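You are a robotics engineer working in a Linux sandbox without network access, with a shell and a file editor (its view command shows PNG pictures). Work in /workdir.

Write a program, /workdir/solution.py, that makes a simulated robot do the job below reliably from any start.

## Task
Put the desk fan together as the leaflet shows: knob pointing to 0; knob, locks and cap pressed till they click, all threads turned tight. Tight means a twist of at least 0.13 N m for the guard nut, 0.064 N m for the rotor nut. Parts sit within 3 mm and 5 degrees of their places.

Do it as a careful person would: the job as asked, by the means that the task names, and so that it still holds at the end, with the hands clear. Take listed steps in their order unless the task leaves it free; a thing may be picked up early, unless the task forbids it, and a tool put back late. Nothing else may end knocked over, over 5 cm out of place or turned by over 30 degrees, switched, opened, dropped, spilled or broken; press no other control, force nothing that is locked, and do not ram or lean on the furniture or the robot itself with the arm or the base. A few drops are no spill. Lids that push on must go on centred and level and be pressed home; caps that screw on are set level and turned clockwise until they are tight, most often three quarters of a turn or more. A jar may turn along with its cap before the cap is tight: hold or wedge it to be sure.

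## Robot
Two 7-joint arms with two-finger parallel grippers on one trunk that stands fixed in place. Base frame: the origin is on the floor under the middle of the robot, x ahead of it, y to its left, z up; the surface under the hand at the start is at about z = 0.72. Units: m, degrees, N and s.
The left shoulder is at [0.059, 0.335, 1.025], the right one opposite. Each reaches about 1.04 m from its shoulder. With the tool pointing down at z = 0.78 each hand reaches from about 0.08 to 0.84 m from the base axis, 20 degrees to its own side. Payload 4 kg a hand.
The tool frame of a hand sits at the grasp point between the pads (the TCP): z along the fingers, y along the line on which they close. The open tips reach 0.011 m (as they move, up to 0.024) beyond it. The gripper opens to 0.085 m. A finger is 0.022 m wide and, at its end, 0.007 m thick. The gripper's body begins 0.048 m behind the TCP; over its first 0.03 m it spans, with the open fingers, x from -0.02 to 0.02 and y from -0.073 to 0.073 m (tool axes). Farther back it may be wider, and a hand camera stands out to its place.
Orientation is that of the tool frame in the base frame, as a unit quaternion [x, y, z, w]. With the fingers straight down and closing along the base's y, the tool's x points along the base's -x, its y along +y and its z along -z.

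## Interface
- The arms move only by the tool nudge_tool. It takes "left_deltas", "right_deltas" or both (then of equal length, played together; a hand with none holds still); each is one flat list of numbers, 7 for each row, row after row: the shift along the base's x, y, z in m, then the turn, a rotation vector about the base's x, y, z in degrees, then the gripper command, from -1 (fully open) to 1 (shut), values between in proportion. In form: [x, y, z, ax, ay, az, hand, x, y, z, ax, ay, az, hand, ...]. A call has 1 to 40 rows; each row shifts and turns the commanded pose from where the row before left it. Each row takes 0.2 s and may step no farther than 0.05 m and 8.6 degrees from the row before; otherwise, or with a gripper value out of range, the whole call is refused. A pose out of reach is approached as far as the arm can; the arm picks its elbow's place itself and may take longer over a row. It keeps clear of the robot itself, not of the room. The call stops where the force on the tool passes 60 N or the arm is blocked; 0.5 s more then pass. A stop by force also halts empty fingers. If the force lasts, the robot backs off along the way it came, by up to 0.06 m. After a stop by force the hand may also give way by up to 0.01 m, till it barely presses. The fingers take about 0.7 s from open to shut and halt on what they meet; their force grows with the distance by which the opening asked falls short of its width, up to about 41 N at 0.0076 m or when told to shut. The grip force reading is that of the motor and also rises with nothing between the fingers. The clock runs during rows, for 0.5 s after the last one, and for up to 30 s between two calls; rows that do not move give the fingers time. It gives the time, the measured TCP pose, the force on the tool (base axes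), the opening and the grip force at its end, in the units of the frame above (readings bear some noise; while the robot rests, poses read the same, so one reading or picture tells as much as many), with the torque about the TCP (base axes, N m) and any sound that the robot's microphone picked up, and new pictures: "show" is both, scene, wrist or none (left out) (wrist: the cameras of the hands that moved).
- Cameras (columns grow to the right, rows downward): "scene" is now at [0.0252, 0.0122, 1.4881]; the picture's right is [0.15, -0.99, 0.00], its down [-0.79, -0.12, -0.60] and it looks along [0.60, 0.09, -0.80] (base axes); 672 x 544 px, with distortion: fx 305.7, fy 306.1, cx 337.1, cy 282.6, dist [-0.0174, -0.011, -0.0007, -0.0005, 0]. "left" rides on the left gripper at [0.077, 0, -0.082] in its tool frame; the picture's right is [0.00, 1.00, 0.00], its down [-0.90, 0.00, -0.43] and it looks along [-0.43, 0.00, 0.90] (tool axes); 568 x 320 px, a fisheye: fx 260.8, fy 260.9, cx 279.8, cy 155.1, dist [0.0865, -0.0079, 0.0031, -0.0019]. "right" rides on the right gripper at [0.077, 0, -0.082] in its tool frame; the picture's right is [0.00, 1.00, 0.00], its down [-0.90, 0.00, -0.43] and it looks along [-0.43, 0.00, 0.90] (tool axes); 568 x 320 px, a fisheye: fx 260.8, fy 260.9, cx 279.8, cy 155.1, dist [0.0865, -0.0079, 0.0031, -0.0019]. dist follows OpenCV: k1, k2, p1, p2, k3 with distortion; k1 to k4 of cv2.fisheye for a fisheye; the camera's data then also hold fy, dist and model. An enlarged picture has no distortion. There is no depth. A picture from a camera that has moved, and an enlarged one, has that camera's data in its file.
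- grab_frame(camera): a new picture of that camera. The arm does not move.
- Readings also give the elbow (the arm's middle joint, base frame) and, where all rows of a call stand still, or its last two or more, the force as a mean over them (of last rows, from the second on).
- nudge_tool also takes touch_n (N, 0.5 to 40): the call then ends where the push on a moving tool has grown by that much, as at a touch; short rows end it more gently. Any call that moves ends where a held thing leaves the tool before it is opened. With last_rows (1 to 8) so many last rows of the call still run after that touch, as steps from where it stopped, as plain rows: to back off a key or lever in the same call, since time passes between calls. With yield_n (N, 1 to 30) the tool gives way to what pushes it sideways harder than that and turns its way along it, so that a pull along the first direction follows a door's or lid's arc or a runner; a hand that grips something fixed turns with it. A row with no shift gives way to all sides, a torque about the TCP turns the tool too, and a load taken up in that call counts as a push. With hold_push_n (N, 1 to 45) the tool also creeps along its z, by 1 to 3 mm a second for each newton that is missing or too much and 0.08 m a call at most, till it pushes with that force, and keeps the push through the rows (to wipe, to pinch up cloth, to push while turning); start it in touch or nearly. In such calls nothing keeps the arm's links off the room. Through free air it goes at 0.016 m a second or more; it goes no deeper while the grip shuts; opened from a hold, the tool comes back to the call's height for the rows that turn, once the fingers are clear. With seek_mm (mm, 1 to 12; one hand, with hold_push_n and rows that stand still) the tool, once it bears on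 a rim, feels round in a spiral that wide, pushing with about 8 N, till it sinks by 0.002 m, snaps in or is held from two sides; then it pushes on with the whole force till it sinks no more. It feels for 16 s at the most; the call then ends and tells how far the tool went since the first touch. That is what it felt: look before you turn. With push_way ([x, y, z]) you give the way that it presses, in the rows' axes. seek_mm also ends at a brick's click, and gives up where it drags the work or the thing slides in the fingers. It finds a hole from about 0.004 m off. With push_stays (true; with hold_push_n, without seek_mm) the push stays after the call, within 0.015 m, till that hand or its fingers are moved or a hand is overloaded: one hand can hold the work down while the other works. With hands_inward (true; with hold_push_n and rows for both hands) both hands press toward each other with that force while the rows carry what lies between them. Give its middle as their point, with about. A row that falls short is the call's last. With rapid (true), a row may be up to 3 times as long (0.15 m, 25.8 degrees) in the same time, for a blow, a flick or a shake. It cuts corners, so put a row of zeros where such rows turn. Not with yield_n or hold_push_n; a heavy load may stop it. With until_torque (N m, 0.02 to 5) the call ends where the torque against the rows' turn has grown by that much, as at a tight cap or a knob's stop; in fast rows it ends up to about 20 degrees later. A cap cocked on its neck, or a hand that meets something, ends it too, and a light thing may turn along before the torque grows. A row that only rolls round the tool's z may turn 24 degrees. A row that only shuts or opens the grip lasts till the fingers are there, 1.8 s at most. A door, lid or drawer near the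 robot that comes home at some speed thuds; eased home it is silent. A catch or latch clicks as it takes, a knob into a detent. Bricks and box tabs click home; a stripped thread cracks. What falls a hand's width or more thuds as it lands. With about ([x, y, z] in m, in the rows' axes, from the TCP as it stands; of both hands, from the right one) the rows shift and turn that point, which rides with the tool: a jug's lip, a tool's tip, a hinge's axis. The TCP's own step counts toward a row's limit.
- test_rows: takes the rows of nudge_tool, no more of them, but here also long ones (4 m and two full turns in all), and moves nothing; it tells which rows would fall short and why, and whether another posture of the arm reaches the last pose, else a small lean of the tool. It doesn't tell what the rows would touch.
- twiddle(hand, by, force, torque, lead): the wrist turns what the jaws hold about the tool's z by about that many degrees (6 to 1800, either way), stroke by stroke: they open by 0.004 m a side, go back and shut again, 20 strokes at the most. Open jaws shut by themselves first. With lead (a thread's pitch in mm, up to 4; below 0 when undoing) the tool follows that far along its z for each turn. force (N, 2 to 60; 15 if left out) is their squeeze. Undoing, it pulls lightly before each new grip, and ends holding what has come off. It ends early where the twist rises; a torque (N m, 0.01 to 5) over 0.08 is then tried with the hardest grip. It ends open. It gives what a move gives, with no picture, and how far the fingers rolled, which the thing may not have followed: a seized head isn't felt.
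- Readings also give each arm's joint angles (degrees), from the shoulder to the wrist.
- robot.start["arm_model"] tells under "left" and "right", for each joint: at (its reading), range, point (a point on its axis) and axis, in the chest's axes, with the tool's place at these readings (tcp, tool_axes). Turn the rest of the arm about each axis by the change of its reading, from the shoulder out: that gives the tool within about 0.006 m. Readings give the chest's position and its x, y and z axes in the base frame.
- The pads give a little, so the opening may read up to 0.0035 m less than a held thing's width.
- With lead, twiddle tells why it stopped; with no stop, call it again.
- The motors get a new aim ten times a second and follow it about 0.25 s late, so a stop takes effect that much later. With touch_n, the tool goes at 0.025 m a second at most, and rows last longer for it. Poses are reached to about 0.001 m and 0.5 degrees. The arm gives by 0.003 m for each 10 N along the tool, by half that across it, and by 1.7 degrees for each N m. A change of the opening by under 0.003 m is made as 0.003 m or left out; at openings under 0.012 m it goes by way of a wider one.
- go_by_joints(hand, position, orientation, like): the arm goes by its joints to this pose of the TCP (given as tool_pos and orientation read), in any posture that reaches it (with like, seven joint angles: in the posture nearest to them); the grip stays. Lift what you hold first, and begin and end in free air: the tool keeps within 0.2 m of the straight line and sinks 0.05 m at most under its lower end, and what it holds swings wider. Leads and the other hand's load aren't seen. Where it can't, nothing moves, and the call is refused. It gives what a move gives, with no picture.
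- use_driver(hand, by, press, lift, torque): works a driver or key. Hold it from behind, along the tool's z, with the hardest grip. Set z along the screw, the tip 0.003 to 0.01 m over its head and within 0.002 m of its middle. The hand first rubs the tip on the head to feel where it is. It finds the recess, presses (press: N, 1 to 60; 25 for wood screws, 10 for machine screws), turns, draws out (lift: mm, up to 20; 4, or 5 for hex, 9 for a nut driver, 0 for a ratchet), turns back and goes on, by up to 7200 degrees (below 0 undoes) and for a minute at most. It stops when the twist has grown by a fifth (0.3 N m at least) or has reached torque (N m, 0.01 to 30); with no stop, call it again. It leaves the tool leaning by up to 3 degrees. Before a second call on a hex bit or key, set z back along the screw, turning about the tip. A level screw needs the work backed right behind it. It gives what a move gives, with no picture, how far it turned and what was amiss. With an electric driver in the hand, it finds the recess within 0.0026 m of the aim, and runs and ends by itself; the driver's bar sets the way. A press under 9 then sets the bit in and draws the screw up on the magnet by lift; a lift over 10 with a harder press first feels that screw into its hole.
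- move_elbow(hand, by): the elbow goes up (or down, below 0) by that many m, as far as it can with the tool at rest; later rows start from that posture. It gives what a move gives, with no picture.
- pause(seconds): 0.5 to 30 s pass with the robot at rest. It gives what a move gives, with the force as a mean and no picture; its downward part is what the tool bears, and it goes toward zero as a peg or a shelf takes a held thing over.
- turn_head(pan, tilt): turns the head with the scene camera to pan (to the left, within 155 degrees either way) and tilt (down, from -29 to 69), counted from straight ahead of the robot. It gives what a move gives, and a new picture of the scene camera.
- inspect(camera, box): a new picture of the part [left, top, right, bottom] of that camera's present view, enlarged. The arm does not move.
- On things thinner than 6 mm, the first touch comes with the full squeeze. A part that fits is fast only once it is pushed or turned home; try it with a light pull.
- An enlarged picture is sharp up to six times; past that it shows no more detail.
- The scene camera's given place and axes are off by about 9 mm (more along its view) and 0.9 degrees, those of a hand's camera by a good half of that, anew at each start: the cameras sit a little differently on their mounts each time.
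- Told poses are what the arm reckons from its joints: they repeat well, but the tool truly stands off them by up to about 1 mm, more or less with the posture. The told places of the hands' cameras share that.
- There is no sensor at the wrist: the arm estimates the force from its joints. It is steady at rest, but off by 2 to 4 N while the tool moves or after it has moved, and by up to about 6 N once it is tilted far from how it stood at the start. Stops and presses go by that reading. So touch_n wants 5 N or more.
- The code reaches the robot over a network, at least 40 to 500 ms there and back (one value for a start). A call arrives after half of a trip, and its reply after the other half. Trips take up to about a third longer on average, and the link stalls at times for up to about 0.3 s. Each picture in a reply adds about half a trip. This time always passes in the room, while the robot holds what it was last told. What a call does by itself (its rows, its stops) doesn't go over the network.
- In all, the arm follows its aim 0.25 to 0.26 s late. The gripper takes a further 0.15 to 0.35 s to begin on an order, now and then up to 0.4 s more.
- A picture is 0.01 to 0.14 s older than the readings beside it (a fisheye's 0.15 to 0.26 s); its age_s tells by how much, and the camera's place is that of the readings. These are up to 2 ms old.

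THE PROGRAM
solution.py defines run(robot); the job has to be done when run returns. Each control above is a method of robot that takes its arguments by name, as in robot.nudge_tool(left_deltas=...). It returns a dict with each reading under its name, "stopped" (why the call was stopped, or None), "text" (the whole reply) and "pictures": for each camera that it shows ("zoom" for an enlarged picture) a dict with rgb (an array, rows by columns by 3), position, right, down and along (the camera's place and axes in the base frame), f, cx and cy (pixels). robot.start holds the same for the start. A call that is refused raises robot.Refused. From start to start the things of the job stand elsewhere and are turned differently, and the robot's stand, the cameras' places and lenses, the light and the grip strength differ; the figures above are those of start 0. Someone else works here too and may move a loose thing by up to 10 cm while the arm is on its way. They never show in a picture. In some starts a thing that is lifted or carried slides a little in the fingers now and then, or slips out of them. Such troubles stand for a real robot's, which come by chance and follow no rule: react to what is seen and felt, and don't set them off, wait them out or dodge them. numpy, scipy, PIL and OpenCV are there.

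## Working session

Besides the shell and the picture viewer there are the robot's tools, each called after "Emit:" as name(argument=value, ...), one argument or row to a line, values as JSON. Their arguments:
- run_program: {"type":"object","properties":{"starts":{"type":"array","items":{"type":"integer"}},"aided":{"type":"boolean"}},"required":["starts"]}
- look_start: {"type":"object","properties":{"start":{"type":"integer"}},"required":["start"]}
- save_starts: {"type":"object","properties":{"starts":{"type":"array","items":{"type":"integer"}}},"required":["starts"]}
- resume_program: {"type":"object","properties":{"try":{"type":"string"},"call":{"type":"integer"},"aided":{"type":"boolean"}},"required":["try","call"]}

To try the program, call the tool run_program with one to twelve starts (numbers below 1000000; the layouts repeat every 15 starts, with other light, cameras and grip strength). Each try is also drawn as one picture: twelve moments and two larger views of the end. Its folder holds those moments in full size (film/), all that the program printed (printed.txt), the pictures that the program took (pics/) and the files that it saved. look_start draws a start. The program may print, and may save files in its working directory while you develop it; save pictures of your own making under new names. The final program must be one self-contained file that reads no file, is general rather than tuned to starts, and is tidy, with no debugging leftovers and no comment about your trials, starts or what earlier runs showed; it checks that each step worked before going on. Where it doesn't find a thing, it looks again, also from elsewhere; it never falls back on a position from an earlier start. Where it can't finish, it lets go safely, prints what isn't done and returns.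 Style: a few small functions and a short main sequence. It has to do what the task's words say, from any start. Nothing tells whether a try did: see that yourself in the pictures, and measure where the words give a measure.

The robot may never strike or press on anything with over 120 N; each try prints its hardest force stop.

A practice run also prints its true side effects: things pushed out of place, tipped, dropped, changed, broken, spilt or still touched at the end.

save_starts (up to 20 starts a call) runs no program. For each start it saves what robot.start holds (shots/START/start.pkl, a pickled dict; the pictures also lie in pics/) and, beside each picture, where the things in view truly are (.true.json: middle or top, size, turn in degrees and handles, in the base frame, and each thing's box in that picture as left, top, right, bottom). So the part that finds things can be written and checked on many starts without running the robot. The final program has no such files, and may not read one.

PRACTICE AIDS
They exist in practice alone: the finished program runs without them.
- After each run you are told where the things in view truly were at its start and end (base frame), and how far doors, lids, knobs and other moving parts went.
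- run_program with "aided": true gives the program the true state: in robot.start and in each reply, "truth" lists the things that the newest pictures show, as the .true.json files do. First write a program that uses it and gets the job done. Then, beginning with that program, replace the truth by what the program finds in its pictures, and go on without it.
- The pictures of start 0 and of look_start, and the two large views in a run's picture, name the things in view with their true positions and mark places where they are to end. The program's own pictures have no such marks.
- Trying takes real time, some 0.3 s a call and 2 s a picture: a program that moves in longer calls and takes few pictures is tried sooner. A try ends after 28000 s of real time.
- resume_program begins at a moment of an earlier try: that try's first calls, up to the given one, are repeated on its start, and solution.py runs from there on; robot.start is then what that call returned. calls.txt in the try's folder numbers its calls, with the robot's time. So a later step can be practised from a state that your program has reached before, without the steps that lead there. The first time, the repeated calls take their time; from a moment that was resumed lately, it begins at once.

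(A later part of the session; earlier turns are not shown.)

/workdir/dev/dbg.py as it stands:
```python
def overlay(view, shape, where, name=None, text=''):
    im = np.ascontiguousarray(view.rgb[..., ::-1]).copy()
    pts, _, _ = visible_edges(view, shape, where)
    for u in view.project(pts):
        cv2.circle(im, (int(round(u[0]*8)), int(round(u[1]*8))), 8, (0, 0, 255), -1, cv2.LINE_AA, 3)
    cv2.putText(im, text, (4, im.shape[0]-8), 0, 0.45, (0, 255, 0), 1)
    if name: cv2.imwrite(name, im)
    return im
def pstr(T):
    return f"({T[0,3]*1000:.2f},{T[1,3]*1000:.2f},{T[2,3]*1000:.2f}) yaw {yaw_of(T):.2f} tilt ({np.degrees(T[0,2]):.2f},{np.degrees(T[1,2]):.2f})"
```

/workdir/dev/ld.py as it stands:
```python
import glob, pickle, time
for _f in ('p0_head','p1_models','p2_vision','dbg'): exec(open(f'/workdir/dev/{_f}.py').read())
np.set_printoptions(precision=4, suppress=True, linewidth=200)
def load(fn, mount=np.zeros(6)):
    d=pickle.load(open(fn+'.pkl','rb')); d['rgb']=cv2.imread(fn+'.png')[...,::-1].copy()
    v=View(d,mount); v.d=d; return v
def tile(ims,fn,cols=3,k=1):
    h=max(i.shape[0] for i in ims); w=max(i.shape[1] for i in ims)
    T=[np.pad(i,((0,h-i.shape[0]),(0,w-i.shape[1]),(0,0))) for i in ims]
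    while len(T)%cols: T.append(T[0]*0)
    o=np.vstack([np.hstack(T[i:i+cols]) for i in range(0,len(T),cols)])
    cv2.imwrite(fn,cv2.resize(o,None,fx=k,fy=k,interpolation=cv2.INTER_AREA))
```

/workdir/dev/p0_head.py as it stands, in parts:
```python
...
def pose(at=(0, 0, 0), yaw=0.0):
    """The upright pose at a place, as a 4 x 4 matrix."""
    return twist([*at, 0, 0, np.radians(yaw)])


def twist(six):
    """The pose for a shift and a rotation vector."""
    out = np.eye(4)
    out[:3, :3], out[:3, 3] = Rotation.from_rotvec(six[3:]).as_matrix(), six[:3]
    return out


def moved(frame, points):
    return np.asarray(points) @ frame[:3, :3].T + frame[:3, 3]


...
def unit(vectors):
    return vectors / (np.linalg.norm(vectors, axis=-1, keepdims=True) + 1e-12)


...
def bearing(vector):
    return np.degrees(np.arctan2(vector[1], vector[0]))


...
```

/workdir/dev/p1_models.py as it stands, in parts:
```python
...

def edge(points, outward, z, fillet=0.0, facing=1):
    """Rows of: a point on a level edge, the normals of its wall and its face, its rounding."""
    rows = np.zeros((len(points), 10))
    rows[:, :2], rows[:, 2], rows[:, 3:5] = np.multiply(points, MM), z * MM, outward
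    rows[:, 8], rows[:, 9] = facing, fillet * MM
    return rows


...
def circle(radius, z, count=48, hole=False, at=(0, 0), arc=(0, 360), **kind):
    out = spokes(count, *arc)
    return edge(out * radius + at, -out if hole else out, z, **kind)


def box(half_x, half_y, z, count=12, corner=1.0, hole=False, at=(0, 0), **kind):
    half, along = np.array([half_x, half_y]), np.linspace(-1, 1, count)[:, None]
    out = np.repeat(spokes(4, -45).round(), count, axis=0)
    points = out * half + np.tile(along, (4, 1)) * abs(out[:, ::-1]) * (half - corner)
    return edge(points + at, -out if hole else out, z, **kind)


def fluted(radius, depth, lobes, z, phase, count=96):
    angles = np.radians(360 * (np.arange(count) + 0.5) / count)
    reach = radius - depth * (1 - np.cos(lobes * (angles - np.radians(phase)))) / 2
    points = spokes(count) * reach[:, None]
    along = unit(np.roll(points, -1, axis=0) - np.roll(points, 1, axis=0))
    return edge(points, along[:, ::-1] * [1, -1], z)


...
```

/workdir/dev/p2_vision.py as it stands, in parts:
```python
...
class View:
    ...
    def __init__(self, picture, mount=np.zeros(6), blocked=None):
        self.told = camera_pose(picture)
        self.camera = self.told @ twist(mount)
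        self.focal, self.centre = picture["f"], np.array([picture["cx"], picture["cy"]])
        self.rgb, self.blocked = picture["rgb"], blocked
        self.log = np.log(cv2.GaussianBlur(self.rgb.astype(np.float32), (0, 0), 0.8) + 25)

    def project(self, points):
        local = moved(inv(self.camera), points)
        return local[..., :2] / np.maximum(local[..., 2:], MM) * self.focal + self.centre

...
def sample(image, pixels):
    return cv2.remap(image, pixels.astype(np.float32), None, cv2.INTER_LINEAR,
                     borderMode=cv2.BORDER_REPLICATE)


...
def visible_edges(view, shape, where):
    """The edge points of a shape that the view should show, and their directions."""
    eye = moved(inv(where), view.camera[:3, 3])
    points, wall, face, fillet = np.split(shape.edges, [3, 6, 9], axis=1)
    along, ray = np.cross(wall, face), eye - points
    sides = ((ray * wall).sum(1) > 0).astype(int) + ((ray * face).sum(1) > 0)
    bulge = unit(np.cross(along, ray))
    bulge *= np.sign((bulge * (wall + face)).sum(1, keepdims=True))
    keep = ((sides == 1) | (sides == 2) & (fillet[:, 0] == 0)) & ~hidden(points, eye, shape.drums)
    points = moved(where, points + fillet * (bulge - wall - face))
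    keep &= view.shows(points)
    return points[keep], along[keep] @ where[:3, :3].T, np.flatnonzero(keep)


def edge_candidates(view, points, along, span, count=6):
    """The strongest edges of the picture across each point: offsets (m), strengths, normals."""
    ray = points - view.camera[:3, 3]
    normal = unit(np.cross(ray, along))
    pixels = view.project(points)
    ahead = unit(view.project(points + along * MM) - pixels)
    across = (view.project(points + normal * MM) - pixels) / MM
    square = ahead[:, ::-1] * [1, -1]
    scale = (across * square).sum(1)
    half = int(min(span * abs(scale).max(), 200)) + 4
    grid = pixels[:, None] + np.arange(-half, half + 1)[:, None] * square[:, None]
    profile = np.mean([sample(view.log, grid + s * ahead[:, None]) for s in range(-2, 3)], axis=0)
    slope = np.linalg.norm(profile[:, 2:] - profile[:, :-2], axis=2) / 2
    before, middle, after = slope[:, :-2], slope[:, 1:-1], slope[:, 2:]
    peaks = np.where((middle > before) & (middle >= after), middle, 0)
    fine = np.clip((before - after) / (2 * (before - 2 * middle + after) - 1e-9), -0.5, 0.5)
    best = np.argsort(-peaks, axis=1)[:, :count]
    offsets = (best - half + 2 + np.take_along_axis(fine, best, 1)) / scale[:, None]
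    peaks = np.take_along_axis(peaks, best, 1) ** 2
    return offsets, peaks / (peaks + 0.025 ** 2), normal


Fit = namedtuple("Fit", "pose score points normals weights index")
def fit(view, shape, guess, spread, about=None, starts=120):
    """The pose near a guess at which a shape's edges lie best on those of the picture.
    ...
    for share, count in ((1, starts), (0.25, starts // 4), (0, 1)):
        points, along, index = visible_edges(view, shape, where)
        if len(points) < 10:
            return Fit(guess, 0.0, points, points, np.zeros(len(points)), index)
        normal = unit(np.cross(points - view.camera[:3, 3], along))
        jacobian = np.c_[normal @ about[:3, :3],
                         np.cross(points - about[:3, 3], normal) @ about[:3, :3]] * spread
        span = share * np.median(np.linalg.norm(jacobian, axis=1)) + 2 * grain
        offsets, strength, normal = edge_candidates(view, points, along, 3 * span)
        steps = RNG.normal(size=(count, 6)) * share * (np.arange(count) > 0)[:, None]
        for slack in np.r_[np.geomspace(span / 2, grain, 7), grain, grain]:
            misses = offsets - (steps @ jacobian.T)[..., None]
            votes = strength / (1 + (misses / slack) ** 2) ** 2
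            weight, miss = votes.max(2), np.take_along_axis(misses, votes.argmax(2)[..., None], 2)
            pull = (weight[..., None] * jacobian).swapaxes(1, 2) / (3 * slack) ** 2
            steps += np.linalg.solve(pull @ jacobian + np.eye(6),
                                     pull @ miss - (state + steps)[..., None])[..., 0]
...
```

View /tmp/a.png

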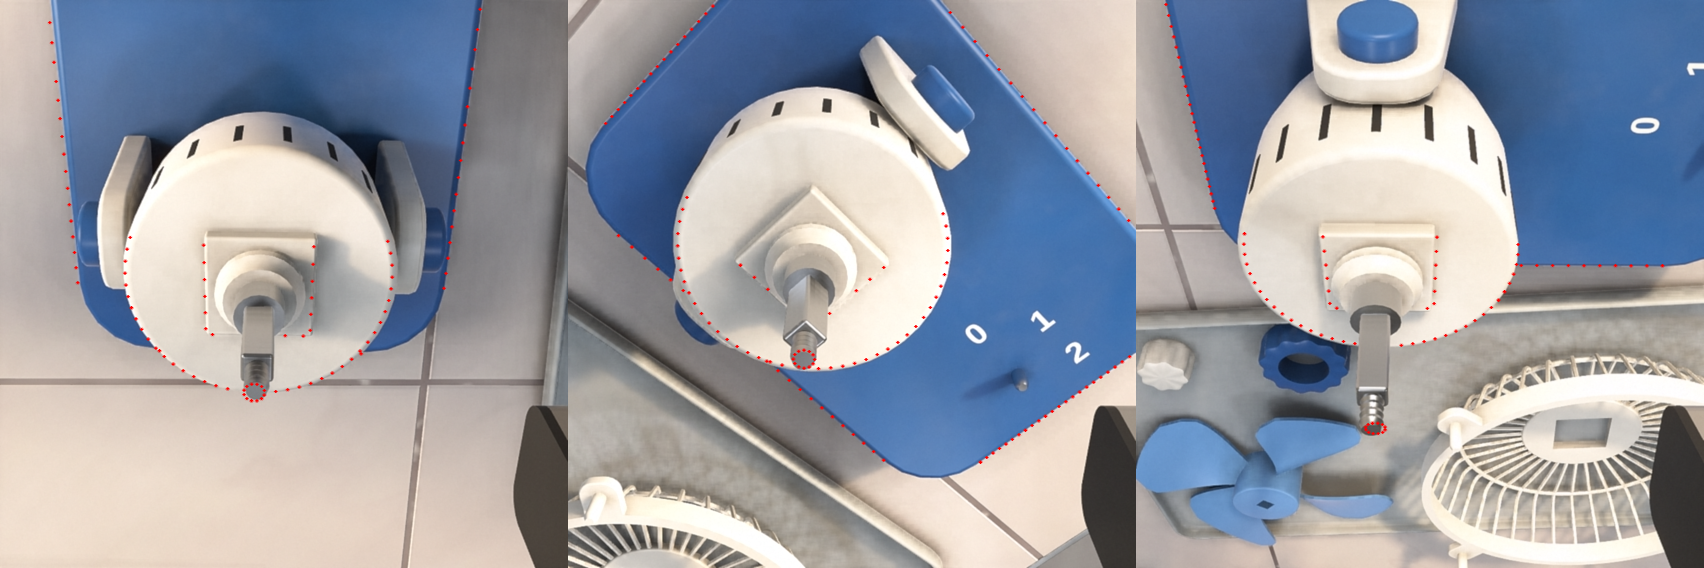

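```bash
cd /workdir/dev; python3 - <<'EOF'
s=open('p1_models.py').read()
s=s.replace('''def edge(points, outward, z, fillet=0.0, facing=1):
    """Rows of: a point on a level edge, the normals of its wall and its face, its rounding."""
    rows = np.zeros((len(points), 10))
    rows[:, :2], rows[:, 2], rows[:, 3:5] = np.multiply(points, MM), z * MM, outward
    rows[:, 8], rows[:, 9] = facing, fillet * MM
''','''BLUE, YELLOW, RED, INK = (-0.7, 0, 0.7), (0.7, 0, -0.7), (0.8, -0.4, -0.4), (1, 0, -0.3)


def edge(points, outward, z, fillet=0.0, facing=1, tone=(0, 0, 0)):
    """Rows of: a point on a level edge, the normals of its wall and face, rounding, colour."""
    rows = np.zeros((len(points), 13))
    rows[:, :2], rows[:, 2], rows[:, 3:5] = np.multiply(points, MM), z * MM, outward
    rows[:, 8], rows[:, 9], rows[:, 10:] = facing, fillet * MM, tone
''')
open('p1_models.py','w').write(s)
s=open('p2_vision.py').read()
s=s.replace("points, wall, face, fillet = np.split(shape.edges, [3, 6, 9], axis=1)","points, wall, face, fillet, _ = np.split(shape.edges, [3, 6, 9, 10], axis=1)")
s=s.replace("def edge_candidates(view, points, along, span, count=6):","def edge_candidates(view, points, along, tones, span, count=6):")
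s=s.replace("""    slope = np.linalg.norm(profile[:, 2:] - profile[:, :-2], axis=2) / 2
""","""    change = (profile[:, 2:] - profile[:, :-2]) / 2 * np.sign(scale)[:, None, None]
    slope = np.where(tones.any(1)[:, None], np.maximum((change * tones[:, None]).sum(2), 0),
                     np.linalg.norm(change, axis=2))
""")
s=s.replace("edge_candidates(view, points, along, 3 * span)","edge_candidates(view, points, along, shape.edges[index, 10:],\n                                                    3 * span)")
open('p2_vision.py','w').write(s)
EOF
cat >> ld.py <<'EOF'
S=namedtuple('S','edges drums')
cl=np.load('/workdir/dev/calL1.npy'); cr=np.load('/workdir/dev/calR1.npy')
D3='/workdir/runs/003_start0/'; D4='/workdir/runs/004_start0/'
def tune(views, mk, p0, T0, free=(1,1,0,0,0,1), drums=(), spread=(1,1,0.3,0,0,0.5), iters=4, sig=1.0):
    names=list(p0); x=np.array([p0[k] for k in names],float); free=np.array(free,float); d=np.zeros(6); x0=x.copy()
    drums=list(drums) or [(0,0,0)]
    sh=lambda x:S(np.vstack(mk(**dict(zip(names,x)))),drums)
    TT=lambda d:T0@twist(d*free*[MM,MM,MM,.01,.01,.01])
    for it in range(iters):
        F=[fit(v,sh(x),TT(d),spread) for v in views]
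        def res(y):
            s=sh(y[6:]); T=TT(y[:6]); out=[]
            for i,(v,f) in enumerate(zip(views,F)):
                e=s.edges[f.index]; eye=moved(inv(T),v.camera[:3,3]); P,wall,face,fil=e[:,:3],e[:,3:6],e[:,6:9],e[:,9:10]
                b=unit(np.cross(np.cross(wall,face),eye-P)); b*=np.sign((b*(wall+face)).sum(1,keepdims=True))
                out.append(((moved(T,P+fil*(b-wall-face))-f.points)*f.normals).sum(1)*1000*np.sqrt(f.weights))
            return np.r_[np.concatenate(out),(y[6:]-x0)*0.3/sig,y[:6]*0.01]
        r=least_squares(res,np.r_[d,x],loss='soft_l1',f_scale=0.15); d,x=r.x[:6],r.x[6:]
    print(pstr(TT(d)),{k:round(float(a),2) for k,a in zip(names,x)},'rms',round(r.fun.std(),3),'scores',[round(float(f.score),2) for f in F])
    return sh(x),TT(d),F
EOF
cat > /tmp/t.py <<'EOF'
exec(open('/workdir/dev/ld.py').read())
vs=[load(D3+f'base{i}_z',cl) for i in range(9)]+[load(D3+f'rear_fan_guard{i}_z',cl) for i in (0,2)]
def mk(hx,hy,cy,zt,fp,zb,rm,zm,fm,b,zbo,rt):
    return [box(hx,hy,zt,count=24,corner=32,fillet=fp,at=(0,cy),tone=BLUE), box(hx,hy,zb,count=12,corner=32,fillet=fp,facing=-1,at=(0,cy),tone=BLUE),
            circle(rm,zm,64,fillet=fm),box(b,b,zbo,count=6,corner=2,fillet=0.5),circle(rt,156,12)]
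p0=dict(hx=75,hy=110,cy=-40,zt=28,fp=3,zb=0,rm=40,zm=100,fm=2,b=15.75,zbo=104,rt=2.4)
dr=[(40,30,100),(13,104,114),(5,114,155)]
sh,T,F=tune(vs,mk,p0,pose([0.5965,0.1237,0.7205],-91.1),(1,1,1,0,0,1),dr)
for f in F: print(pstr(f.pose))
np.save('/tmp/Tb.npy',T)
v=load(D4+'lcal13',cl); T2=T.copy()
g=np.arange(-15,40,0.05); X,Y=np.meshgrid(g,g-82)
acc=0
for i in (3,4,5,11,13):
    v=load(D4+f'lcal{i:02d}',cl); o=sample(v.log,v.project(moved(T,np.dstack([X*MM,Y*MM,X*0+0.7491-T[2,3]]))))
    acc=acc+np.exp(o[...,0])
m=(acc>(np.median(acc)+np.percentile(acc,99))/2).astype(np.uint8)
cs,h=cv2.findContours(m,cv2.RETR_CCOMP,cv2.CHAIN_APPROX_NONE)
for c in cs:
    if len(c)>150:
        a=cv2.approxPolyDP(c,3.2,True)[:,0]*0.05-15; M=cv2.moments(c)
        print(len(a),M['m10']/M['m00']*.05-15,M['m01']/M['m00']*.05-15,cv2.contourArea(c,True)*0.0025,a.round(1).tolist())
EOF
python3 /tmp/t.py
```

```text
(596.48,123.63,720.67) yaw -91.18 tilt (0.00,0.00) {'hx': 74.59, 'hy': 109.42, 'cy': -39.92, 'zt': 27.81, 'fp': 3.75, 'zb': -5.74, 'rm': 40.99, 'zm': 99.01, 'fm': 1.9, 'b': 15.81, 'zbo': 104.2, 'rt': 2.39} rms 0.159 scores [0.7, 0.71, 0.81, 0.79, 0.79, 0.79, 0.82, 0.79, 0.84, 0.0, 0.69]
(596.62,123.41,720.81) yaw -91.09 tilt (0.00,0.00)
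(596.49,123.77,720.77) yaw -91.22 tilt (0.00,0.00)
(596.48,123.73,720.78) yaw -91.22 tilt (0.00,0.00)
(596.56,123.68,720.81) yaw -91.16 tilt (0.00,0.00)
(596.37,123.62,720.77) yaw -91.15 tilt (0.00,0.00)
(596.50,123.57,720.79) yaw -91.23 tilt (0.00,0.00)
(596.17,123.76,720.75) yaw -91.18 tilt (0.00,0.00)
(596.21,123.52,720.73) yaw -91.07 tilt (0.00,0.00)
(596.54,123.66,720.80) yaw -91.12 tilt (0.00,0.00)
(596.42,123.61,720.77) yaw -91.19 tilt (0.00,0.00)
(596.44,123.62,720.77) yaw -91.20 tilt (0.00,0.00)
22 -0.08050131091221324 -10.973472674260917 -36.87 [[-3.0, -15.0], [-3.5, -13.3], [-3.5, -11.0], [-3.3, -9.4], [-2.8, -8.2], [-2.0, -7.4], [-0.8, -6.9], [0.7, -6.9], [1.7, -7.2], [2.7, -8.2], [3.4, -10.6], [3.4, -12.8], [2.9, -15.0], [0.4, -15.0], [0.9, -14.4], [1.1, -10.6], [0.7, -9.0], [-0.3, -8.8], [-1.0, -9.4], [-1.3, -11.3], [-1.2, -13.8], [-0.6, -15.0]]
```

```bash
cd /workdir/dev; cat > /tmp/t.py <<'EOF'
exec(open('/workdir/dev/ld.py').read())
T=np.load('/tmp/Tb.npy')
g=np.arange(-15,40,0.05); X,Y=np.meshgrid(g,g-122-3)
acc=0
for i in (3,4,5,11,13):
    v=load(D4+f'lcal{i:02d}',cl); o=sample(v.log,v.project(moved(T,np.dstack([X*MM,Y*MM,X*0+0.7491-T[2,3]]))))
    acc=acc+np.exp(o[...,0])
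m=(acc>(np.median(acc)+np.percentile(acc,99))/2).astype(np.uint8)
cs,h=cv2.findContours(m,cv2.RETR_CCOMP,cv2.CHAIN_APPROX_NONE)
for c in cs:
    if len(c)>150:
        a=cv2.approxPolyDP(c,4,True)[:,0]*0.05-[15,18]; M=cv2.moments(c)
        print(len(a),round(M['m10']/M['m00']*.05-15,2),round(M['m01']/M['m00']*.05-18,2),cv2.contourArea(c,True)*0.0025,(a*10).round().astype(int).ravel().tolist())
# side views for the plate's foot
vs=[load(D3+f'stem{i}_z',cr) for i in range(3)]+[load(D3+f'front_fan_guard{i}_z',cr) for i in (0,2)]+[load(D4+f'rcal{i:02d}',cr) for i in (0,1,2,3,4,5,13)]
def mk(hx,hy,zt,fp,zb,fb,ys,rs,zs):
    return [box(hx,hy,zt,count=60,corner=32,fillet=fp,at=(0,-40),tone=BLUE), box(hx,hy,zb,count=30,corner=32,fillet=fb,facing=-1,at=(0,-40),tone=BLUE),circle(rs,zs,12,at=(0,ys))]
tune(vs,mk,dict(hx=74.6,hy=109.4,zt=28,fp=3.5,zb=0,fb=3,ys=-122,rs=2,zs=38),pose([0.5974,0.1235,0.72],-91.18),(1,1,0,0,0,1),sig=0.3)
A=lambda n,c:[load(D3+f'{n}{i}_z',c) for i in range(3)]
print('rear'); 
def mk(ro,ri,zr,zl,rh,zh,hs,rl,zlug,c,rp,zp):
    return [circle(ro,zr,96),circle(ri,zr,96,hole=True),circle(ro,zl,48,facing=-1),circle(ri,zl,48,facing=-1,hole=True),circle(rh,zh,48),box(hs,hs,zh,hole=True,count=8,corner=2)]+[circle(rp,zp,8,at=q*c/75) for q in CORNERS]+[circle(rl,zlug,12,at=q*c/75,arc=(bearing(q)-90,180)) for q in CORNERS]
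sh,T,F=tune(A('rear_fan_guard',cl),mk,dict(ro=97,ri=91,zr=45,zl=35,rh=36,zh=4,hs=16.3,rl=9,zlug=45,c=75,rp=2.2,zp=58),pose([0.4863,0.362,0.7248],-86))
ims=[overlay(load(D3+'rear_fan_guard0_z',cl),sh,T)]
print('front')
def mk(ro,ri,zr,rh,zh,rb,zb,rl,zlug,c,re):
    return [circle(ro,zr,96,tone=BLUE,fillet=.01),circle(ro,0,96,tone=BLUE,facing=-1,fillet=.01),circle(ri,zr,48,hole=True,tone=BLUE,fillet=.01),circle(rh,zh,48,fillet=1.5),circle(rb,zb,32)]+[circle(re,zlug,12,at=q*c/75,hole=True) for q in CORNERS]+[circle(rl,zlug,16,at=q*c/75,arc=(bearing(q)-120,240),tone=BLUE,fillet=.01) for q in CORNERS]
vs=A('front_fan_guard',cr)+[load(D4+'sidefront',cr),load(D4+'sidefronthub',cr)]
sh,T,F=tune(vs,mk,dict(ro=97,ri=91,zr=8,rh=26,zh=41,rb=12,zb=49,rl=9,zlug=4,c=75,re=3.3),pose([0.502,-0.1715,0.724],-90),drums=[(26,27,41),(13,41,49)],spread=(2,2,.3,0,0,1))
ims.append(overlay(vs[3],sh,T))
print('rotor')
def mk(r,z,hs): return [circle(r,z,64),box(hs,hs,z,count=5,hole=True)]
vs=A('fan_rotor',cl); sh,T,F=tune(vs,mk,dict(r=20,z=26,hs=4.2),pose([0.681,0.410,0.7248],-41)); ims.append(overlay(vs[0],sh,T))
print('gnut')
def mk(r,d,z,ri,rb): return [fluted(r,d,12,z,15),circle(ri,z,48,hole=True),circle(rb,0,48,facing=-1,tone=BLUE)]
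vs=A('guard_nut',cl); sh,T,F=tune(vs,mk,dict(r=24,d=2.3,z=14,ri=13.3,rb=24),pose([0.644,0.284,0.7248],-86),spread=(1,1,.3,0,0,3)); ims.append(overlay(vs[0],sh,T))
print('rnut')
def mk(r,d,z,rb): return [fluted(r,d,8,z,22.5),circle(rb,0,48,facing=-1)]
vs=A('rotor_nut',cl); sh,T,F=tune(vs,mk,dict(r=14,d=1.8,z=16,rb=14),pose([0.719,0.289,0.7248],-86),spread=(1,1,.3,0,0,5)); ims.append(overlay(vs[0],sh,T))
print('knob')
def mk(r,d,z,rb,hx,hy,cy,zp): return [fluted(r,d,18,z,0,count=108),circle(rb,0,48,facing=-1),box(hx,hy,zp,count=6,corner=.4,at=(0,cy),tone=RED)]
vs=A('speed_knob',cr); sh,T,F=tune(vs,mk,dict(r=14,d=.8,z=16,rb=14,hx=1.2,hy=5,cy=7,zp=16.5),pose([0.7255,-0.125,0.724],-90),spread=(1,1,.3,0,0,2)); ims.append(overlay(vs[0],sh,T))
print('lock')
def mk(r,z,f,fb): return [circle(r,z,48,fillet=f,tone=YELLOW),circle(r,0,48,facing=-1,fillet=fb,tone=YELLOW)]
vs=A('guard_lock',cr); sh,T,F=tune(vs,mk,dict(r=8,z=15,f=1,fb=.3),pose([0.625,-0.089,0.724],-90),(1,1,0,0,0,0))
print('cap')
def mk(r,z,f,fb): return [circle(r,z,48,fillet=f,tone=BLUE),circle(r,0,48,facing=-1,fillet=fb,tone=BLUE)]
vs=A('centre_cap',cr); sh,T,F=tune(vs,mk,dict(r=21,z=13,f=1,fb=.3),pose([0.744,-0.213,0.724],-90),(1,1,0,0,0,0))
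tile(ims,'/tmp/a.png')
EOF
python3 /tmp/t.py
```

```text
16 -0.08 28.08 -56.597500000000004 [-8, 231, -21, 238, -30, 252, -34, 269, -34, 297, -30, 312, -20, 326, -9, 330, 8, 330, 19, 324, 29, 311, 33, 292, 32, 267, 28, 249, 21, 238, 8, 232]
10 -0.08 28.06 14.53375 [-2, 248, 8, 252, 12, 270, 11, 302, 8, 309, 2, 314, -9, 309, -13, 294, -12, 258, -9, 252]
17 23.75 13.92 -33.04625 [208, 96, 206, 100, 208, 112, 227, 112, 230, 115, 229, 171, 226, 172, 209, 162, 207, 176, 231, 194, 248, 194, 252, 186, 252, 117, 255, 112, 271, 112, 273, 98, 268, 96]
24 25.05 -8.2 -39.581250000000004 [218, -129, 215, -124, 218, -108, 256, -70, 261, -60, 260, -51, 252, -46, 242, -49, 235, -59, 219, -58, 216, -53, 220, -44, 226, -36, 240, -30, 259, -30, 271, -34, 282, -50, 281, -69, 274, -80, 244, -110, 248, -113, 282, -114, 284, -118, 284, -128]
(597.77,123.34,720.00) yaw -91.10 tilt (0.00,0.00) {'hx': 77.22, 'hy': 109.89, 'zt': 28.32, 'fp': 4.59, 'zb': -0.08, 'fb': 2.94, 'ys': -122.43, 'rs': 1.84, 'zs': 37.54} rms 0.243 scores [0.96, 0.28, 0.95, 0.36, 0.11, 0.28, 0.94, 0.95, 0.83, 0.91, 0.93, 0.92]
rear
(485.89,360.79,724.80) yaw -86.37 tilt (0.00,0.00) {'ro': 97.85, 'ri': 92.27, 'zr': 42.03, 'zl': 30.24, 'rh': 36.31, 'zh': 2.01, 'hs': 16.13, 'rl': 9.26, 'zlug': 41.41, 'c': 76.03, 'rp': 2.25, 'zp': 56.13} rms 0.337 scores [0.7, 0.78, 0.75]
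front
(502.02,-170.95,724.00) yaw -90.15 tilt (0.00,0.00) {'ro': 96.74, 'ri': 92.02, 'zr': 8.06, 'rh': 25.9, 'zh': 41.26, 'rb': 11.96, 'zb': 48.69, 'rl': 8.86, 'zlug': 4.2, 'c': 75.56, 're': 2.68} rms 0.286 scores [0.65, 0.69, 0.84, 0.4, 0.39]
rotor
(681.46,409.47,724.80) yaw -41.55 tilt (0.00,0.00) {'r': 20.72, 'z': 23.15, 'hs': 3.93} rms 0.269 scores [0.66, 0.61, 0.48]
gnut
(644.02,283.61,724.80) yaw -86.29 tilt (0.00,0.00) {'r': 23.43, 'd': 1.81, 'z': 13.64, 'ri': 13.41, 'rb': 23.98} rms 0.12 scores [0.43, 0.47, 0.76]
rnut
(718.72,288.29,724.80) yaw -87.38 tilt (0.00,0.00) {'r': 13.99, 'd': 1.79, 'z': 16.2, 'rb': 13.98} rms 0.123 scores [0.27, 0.28, 0.39]
knob
(725.40,-126.06,724.00) yaw -89.76 tilt (0.00,0.00) {'r': 13.82, 'd': 0.59, 'z': 15.51, 'rb': 14.21, 'hx': 1.17, 'hy': 4.78, 'cy': 6.96, 'zp': 17.17} rms 0.232 scores [0.35, 0.39, 0.52]
lock
(625.44,-89.85,724.00) yaw -90.00 tilt (0.00,0.00) {'r': 7.8, 'z': 13.95, 'f': 1.7, 'fb': 0.3} rms 0.085 scores [0.39, 0.31, 0.38]
cap
(744.13,-214.02,724.00) yaw -90.00 tilt (0.00,0.00) {'r': 20.68, 'z': 11.34, 'f': 1.51, 'fb': 0.3} rms 0.12 scores [0.32, 0.3, 0.45]
```

View /tmp/a.png

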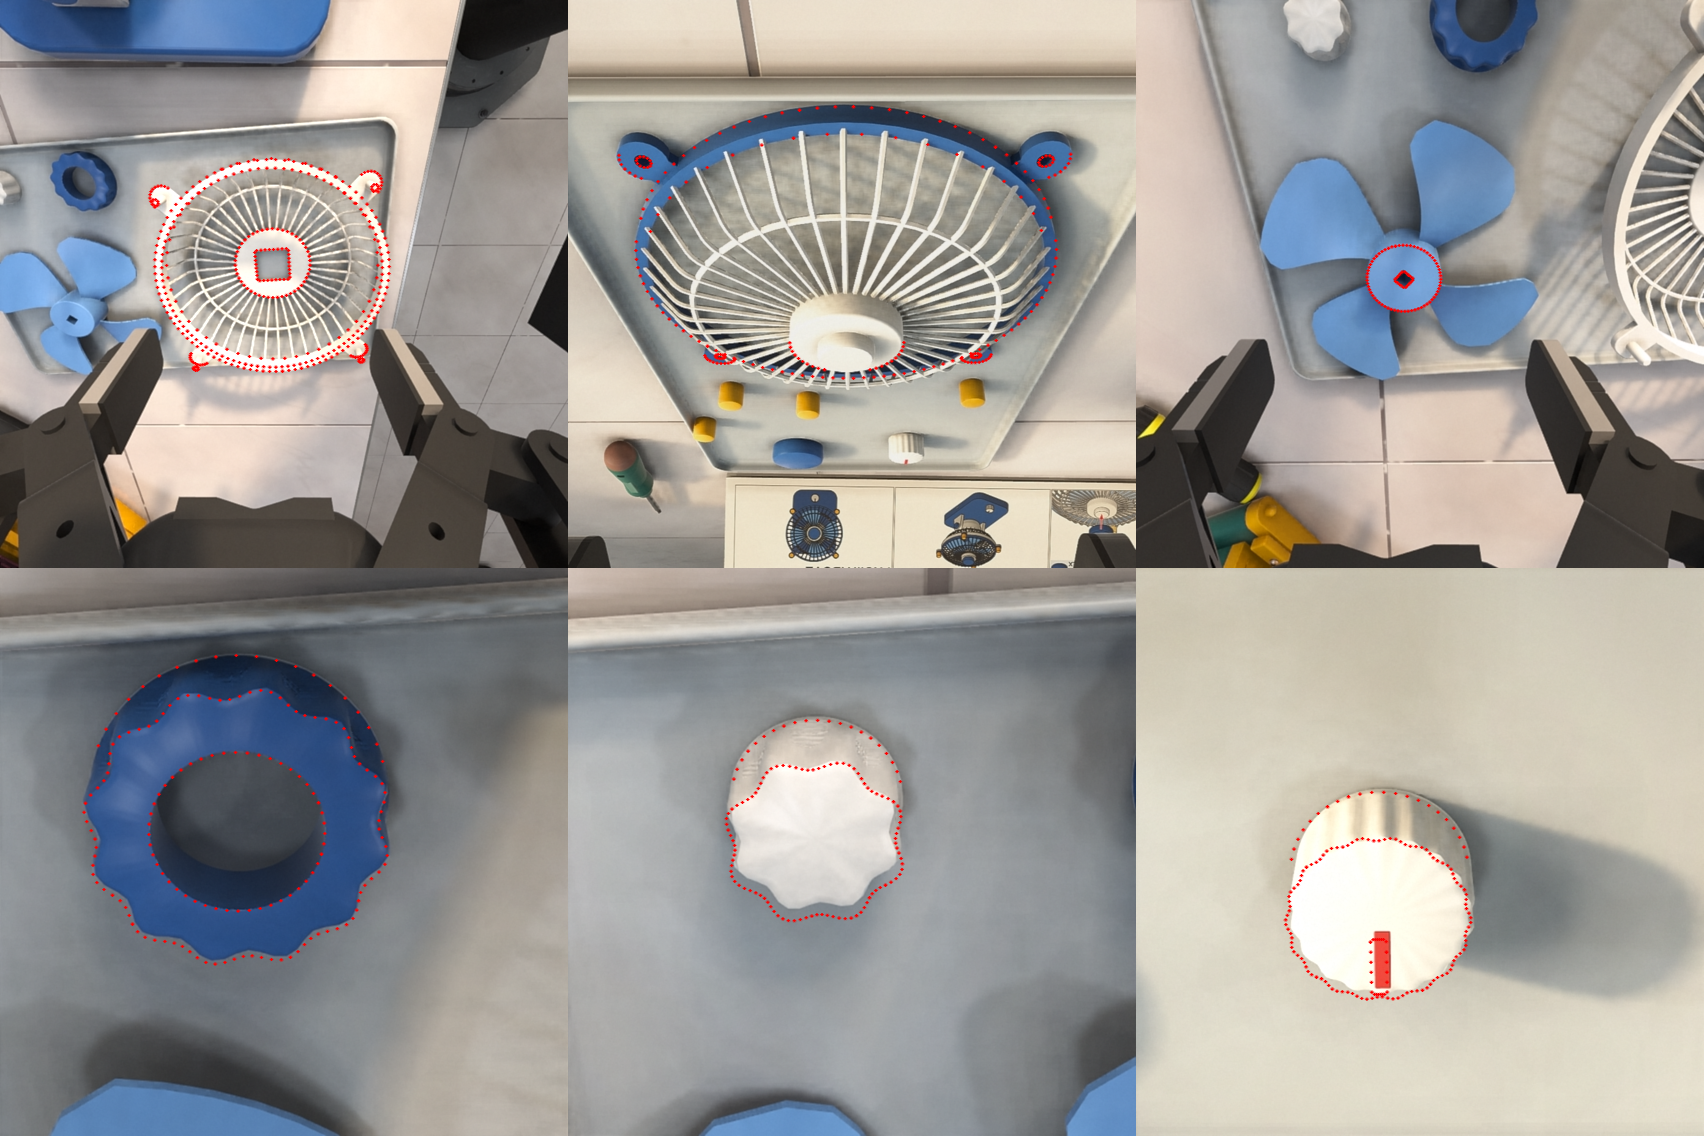

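```bash
cd /workdir/dev; python3 - <<'EOF'
s=open('p2_vision.py').read()
s=s.replace("""        self.log = np.log(cv2.GaussianBlur(self.rgb.astype(np.float32), (0, 0), 0.8) + 25)
""","""        self.light = cv2.GaussianBlur(self.rgb.astype(np.float32), (0, 0), 0.8) + 25
""").replace("self.log","self.light").replace("view.log","view.light")
s=s.replace("""    change = (profile[:, 2:] - profile[:, :-2]) / 2 * np.sign(scale)[:, None, None]
""","""    change = (profile[:, 2:] - profile[:, :-2]) / 2 * np.sign(scale)[:, None, None]
    change /= cv2.blur(profile, (13, 1))[:, 1:-1]
""")
open('p2_vision.py','w').write(s)
s=open('ld.py').read()
s=s[:s.index('def tune')]+'''def tune(views, mk, p0, T0, free=(1,1,0,0,0,1), drums=(), slacks=(1.5,1.2,0.9,0.7,0.5,0.35,0.25,0.2,0.2), sig=1.0, fixed=(), nuis=0.15):
    names=list(p0); x=np.array([p0[k] for k in names],float); free=np.array(free,float); x0=x.copy(); n=len(x)
    drums=list(drums) or [(0,0,0)]; sg=np.array([1e-3 if k in fixed else sig for k in names])
    sh=lambda x:S(np.vstack(mk(**dict(zip(names,x)))),drums)
    TT=lambda d:T0@twist(d*free*[MM,MM,MM,.01,.01,.01])
    y=np.r_[np.zeros(6),x,np.zeros(3*len(views))]
    TV=lambda y,i:pose(y[6+n+3*i:9+n+3*i]*MM)@TT(y[:6])
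    for sl in slacks:
        F=[]; s=sh(y[6:6+n])
        for i,v in enumerate(views):
            P,al,idx=visible_edges(v,s,TV(y,i))
            if len(P)<3: F.append(None); continue
            off,st,nr=edge_candidates(v,P,al,s.edges[idx,10:],3*sl*MM)
            g=max(sl*MM,0.7*np.linalg.norm(P.mean(0)-v.camera[:3,3])/v.focal)
            vo=st/(1+(off/g)**2)**2; k=vo.argmax(1); r=np.arange(len(k))
            F.append(Fit(None,vo.max(1).mean(),P+nr*off[r,k][:,None],nr,vo.max(1),idx))
        def res(y):
            s=sh(y[6:6+n]); out=[]
            for i,(v,f) in enumerate(zip(views,F)):
                if f is None: continue
                T=TV(y,i)
                e=s.edges[f.index]; eye=moved(inv(T),v.camera[:3,3]); P,wall,face,fil=e[:,:3],e[:,3:6],e[:,6:9],e[:,9:10]
                b=unit(np.cross(np.cross(wall,face),eye-P)); b*=np.sign((b*(wall+face)).sum(1,keepdims=True))
                out.append(((moved(T,P+fil*(b-wall-face))-f.points)*f.normals).sum(1)*1000*np.sqrt(f.weights))
            return np.r_[np.concatenate(out),(y[6:6+n]-x0)*0.2/sg,y[:6]*0.01,y[6+n:]*0.5/nuis]
        r=least_squares(res,y,max_nfev=4); y=r.x
    print(pstr(TT(y[:6])),{k:round(float(a),2) for k,a in zip(names,y[6:6+n])},'rms',round(r.fun.std(),3),'scores',[round(float(f.score),2) for f in F if f],'nuis',abs(y[6+n:]).max().round(2))
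    return sh(y[6:6+n]),TT(y[:6]),F
'''
open('ld.py','w').write(s)
s=open('/tmp/t.py').read()
s=s[:s.index('T=np.load')]+s[s.index('# side views'):]
import re
s=re.sub(r',spread=\([^)]*\)','',s)
s=s.replace("dict(r=14,d=1.8,z=16","dict(r=13.2,d=1.8,z=16").replace("dict(r=14,d=.8,z=16","dict(r=13.4,d=.8,z=16").replace("dict(r=24,d=2.3","dict(r=23.2,d=2").replace("[0.7255,-0.125,","[0.7255,-0.126,").replace("-0.213,","-0.214,").replace("-0.089,","-0.09,")
s=s.replace("dict(r=20,z=26","dict(r=21,z=24")
open('/tmp/t.py','w').write(s)
EOF
python3 /tmp/t.py
```

```text
(597.97,123.34,720.00) yaw -91.10 tilt (0.00,0.00) {'hx': 74.72, 'hy': 110.15, 'zt': 27.94, 'fp': 3.91, 'zb': -0.1, 'fb': 2.94, 'ys': -122.64, 'rs': 1.82, 'zs': 37.6} rms 0.094 scores [0.7, 0.12, 0.85, 0.33, 0.03, 0.25, 0.8, 0.72, 0.79, 0.76, 0.88, 0.91] nuis 0.35
rear
(485.91,360.81,724.80) yaw -86.47 tilt (0.00,0.00) {'ro': 97.68, 'ri': 92.22, 'zr': 42.4, 'zl': 30.55, 'rh': 36.03, 'zh': 2.58, 'hs': 16.18, 'rl': 8.94, 'zlug': 42.37, 'c': 75.81, 'rp': 2.08, 'zp': 56.56} rms 0.167 scores [0.63, 0.71, 0.7] nuis 0.49
front
(502.05,-170.86,724.00) yaw -90.17 tilt (0.00,0.00) {'ro': 96.88, 'ri': 91.93, 'zr': 8.08, 'rh': 25.71, 'zh': 41.42, 'rb': 12.0, 'zb': 49.0, 'rl': 9.09, 'zlug': 4.14, 'c': 75.59, 're': 2.78} rms 0.163 scores [0.65, 0.66, 0.82, 0.37, 0.44] nuis 0.36
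rotor
(681.30,409.25,724.80) yaw -41.19 tilt (0.00,0.00) {'r': 21.03, 'z': 23.07, 'hs': 4.08} rms 0.167 scores [0.51, 0.54, 0.73] nuis 0.35
gnut
(644.03,283.60,724.80) yaw -86.34 tilt (0.00,0.00) {'r': 23.39, 'd': 2.15, 'z': 13.18, 'ri': 13.44, 'rb': 22.3} rms 0.075 scores [0.52, 0.6, 0.74] nuis 0.14
rnut
(719.02,288.45,724.80) yaw -86.15 tilt (0.00,0.00) {'r': 13.16, 'd': 1.67, 'z': 13.78, 'rb': 14.4} rms 0.08 scores [0.75, 0.78, 0.32] nuis 0.15
knob
(725.33,-126.28,724.00) yaw -89.77 tilt (0.00,0.00) {'r': 12.97, 'd': -0.55, 'z': 15.35, 'rb': 14.36, 'hx': 1.23, 'hy': 4.9, 'cy': 6.98, 'zp': 15.97} rms 0.117 scores [0.28, 0.61, 0.66] nuis 0.3
lock
(625.53,-89.84,724.00) yaw -90.00 tilt (0.00,0.00) {'r': 7.73, 'z': 14.12, 'f': 1.62, 'fb': 0.3} rms 0.062 scores [0.32, 0.4, 0.44] nuis 0.07
cap
(744.43,-214.14,724.00) yaw -90.00 tilt (0.00,0.00) {'r': 20.42, 'z': 11.97, 'f': 1.81, 'fb': 0.3} rms 0.062 scores [0.18, 0.33, 0.6] nuis 0.03
```

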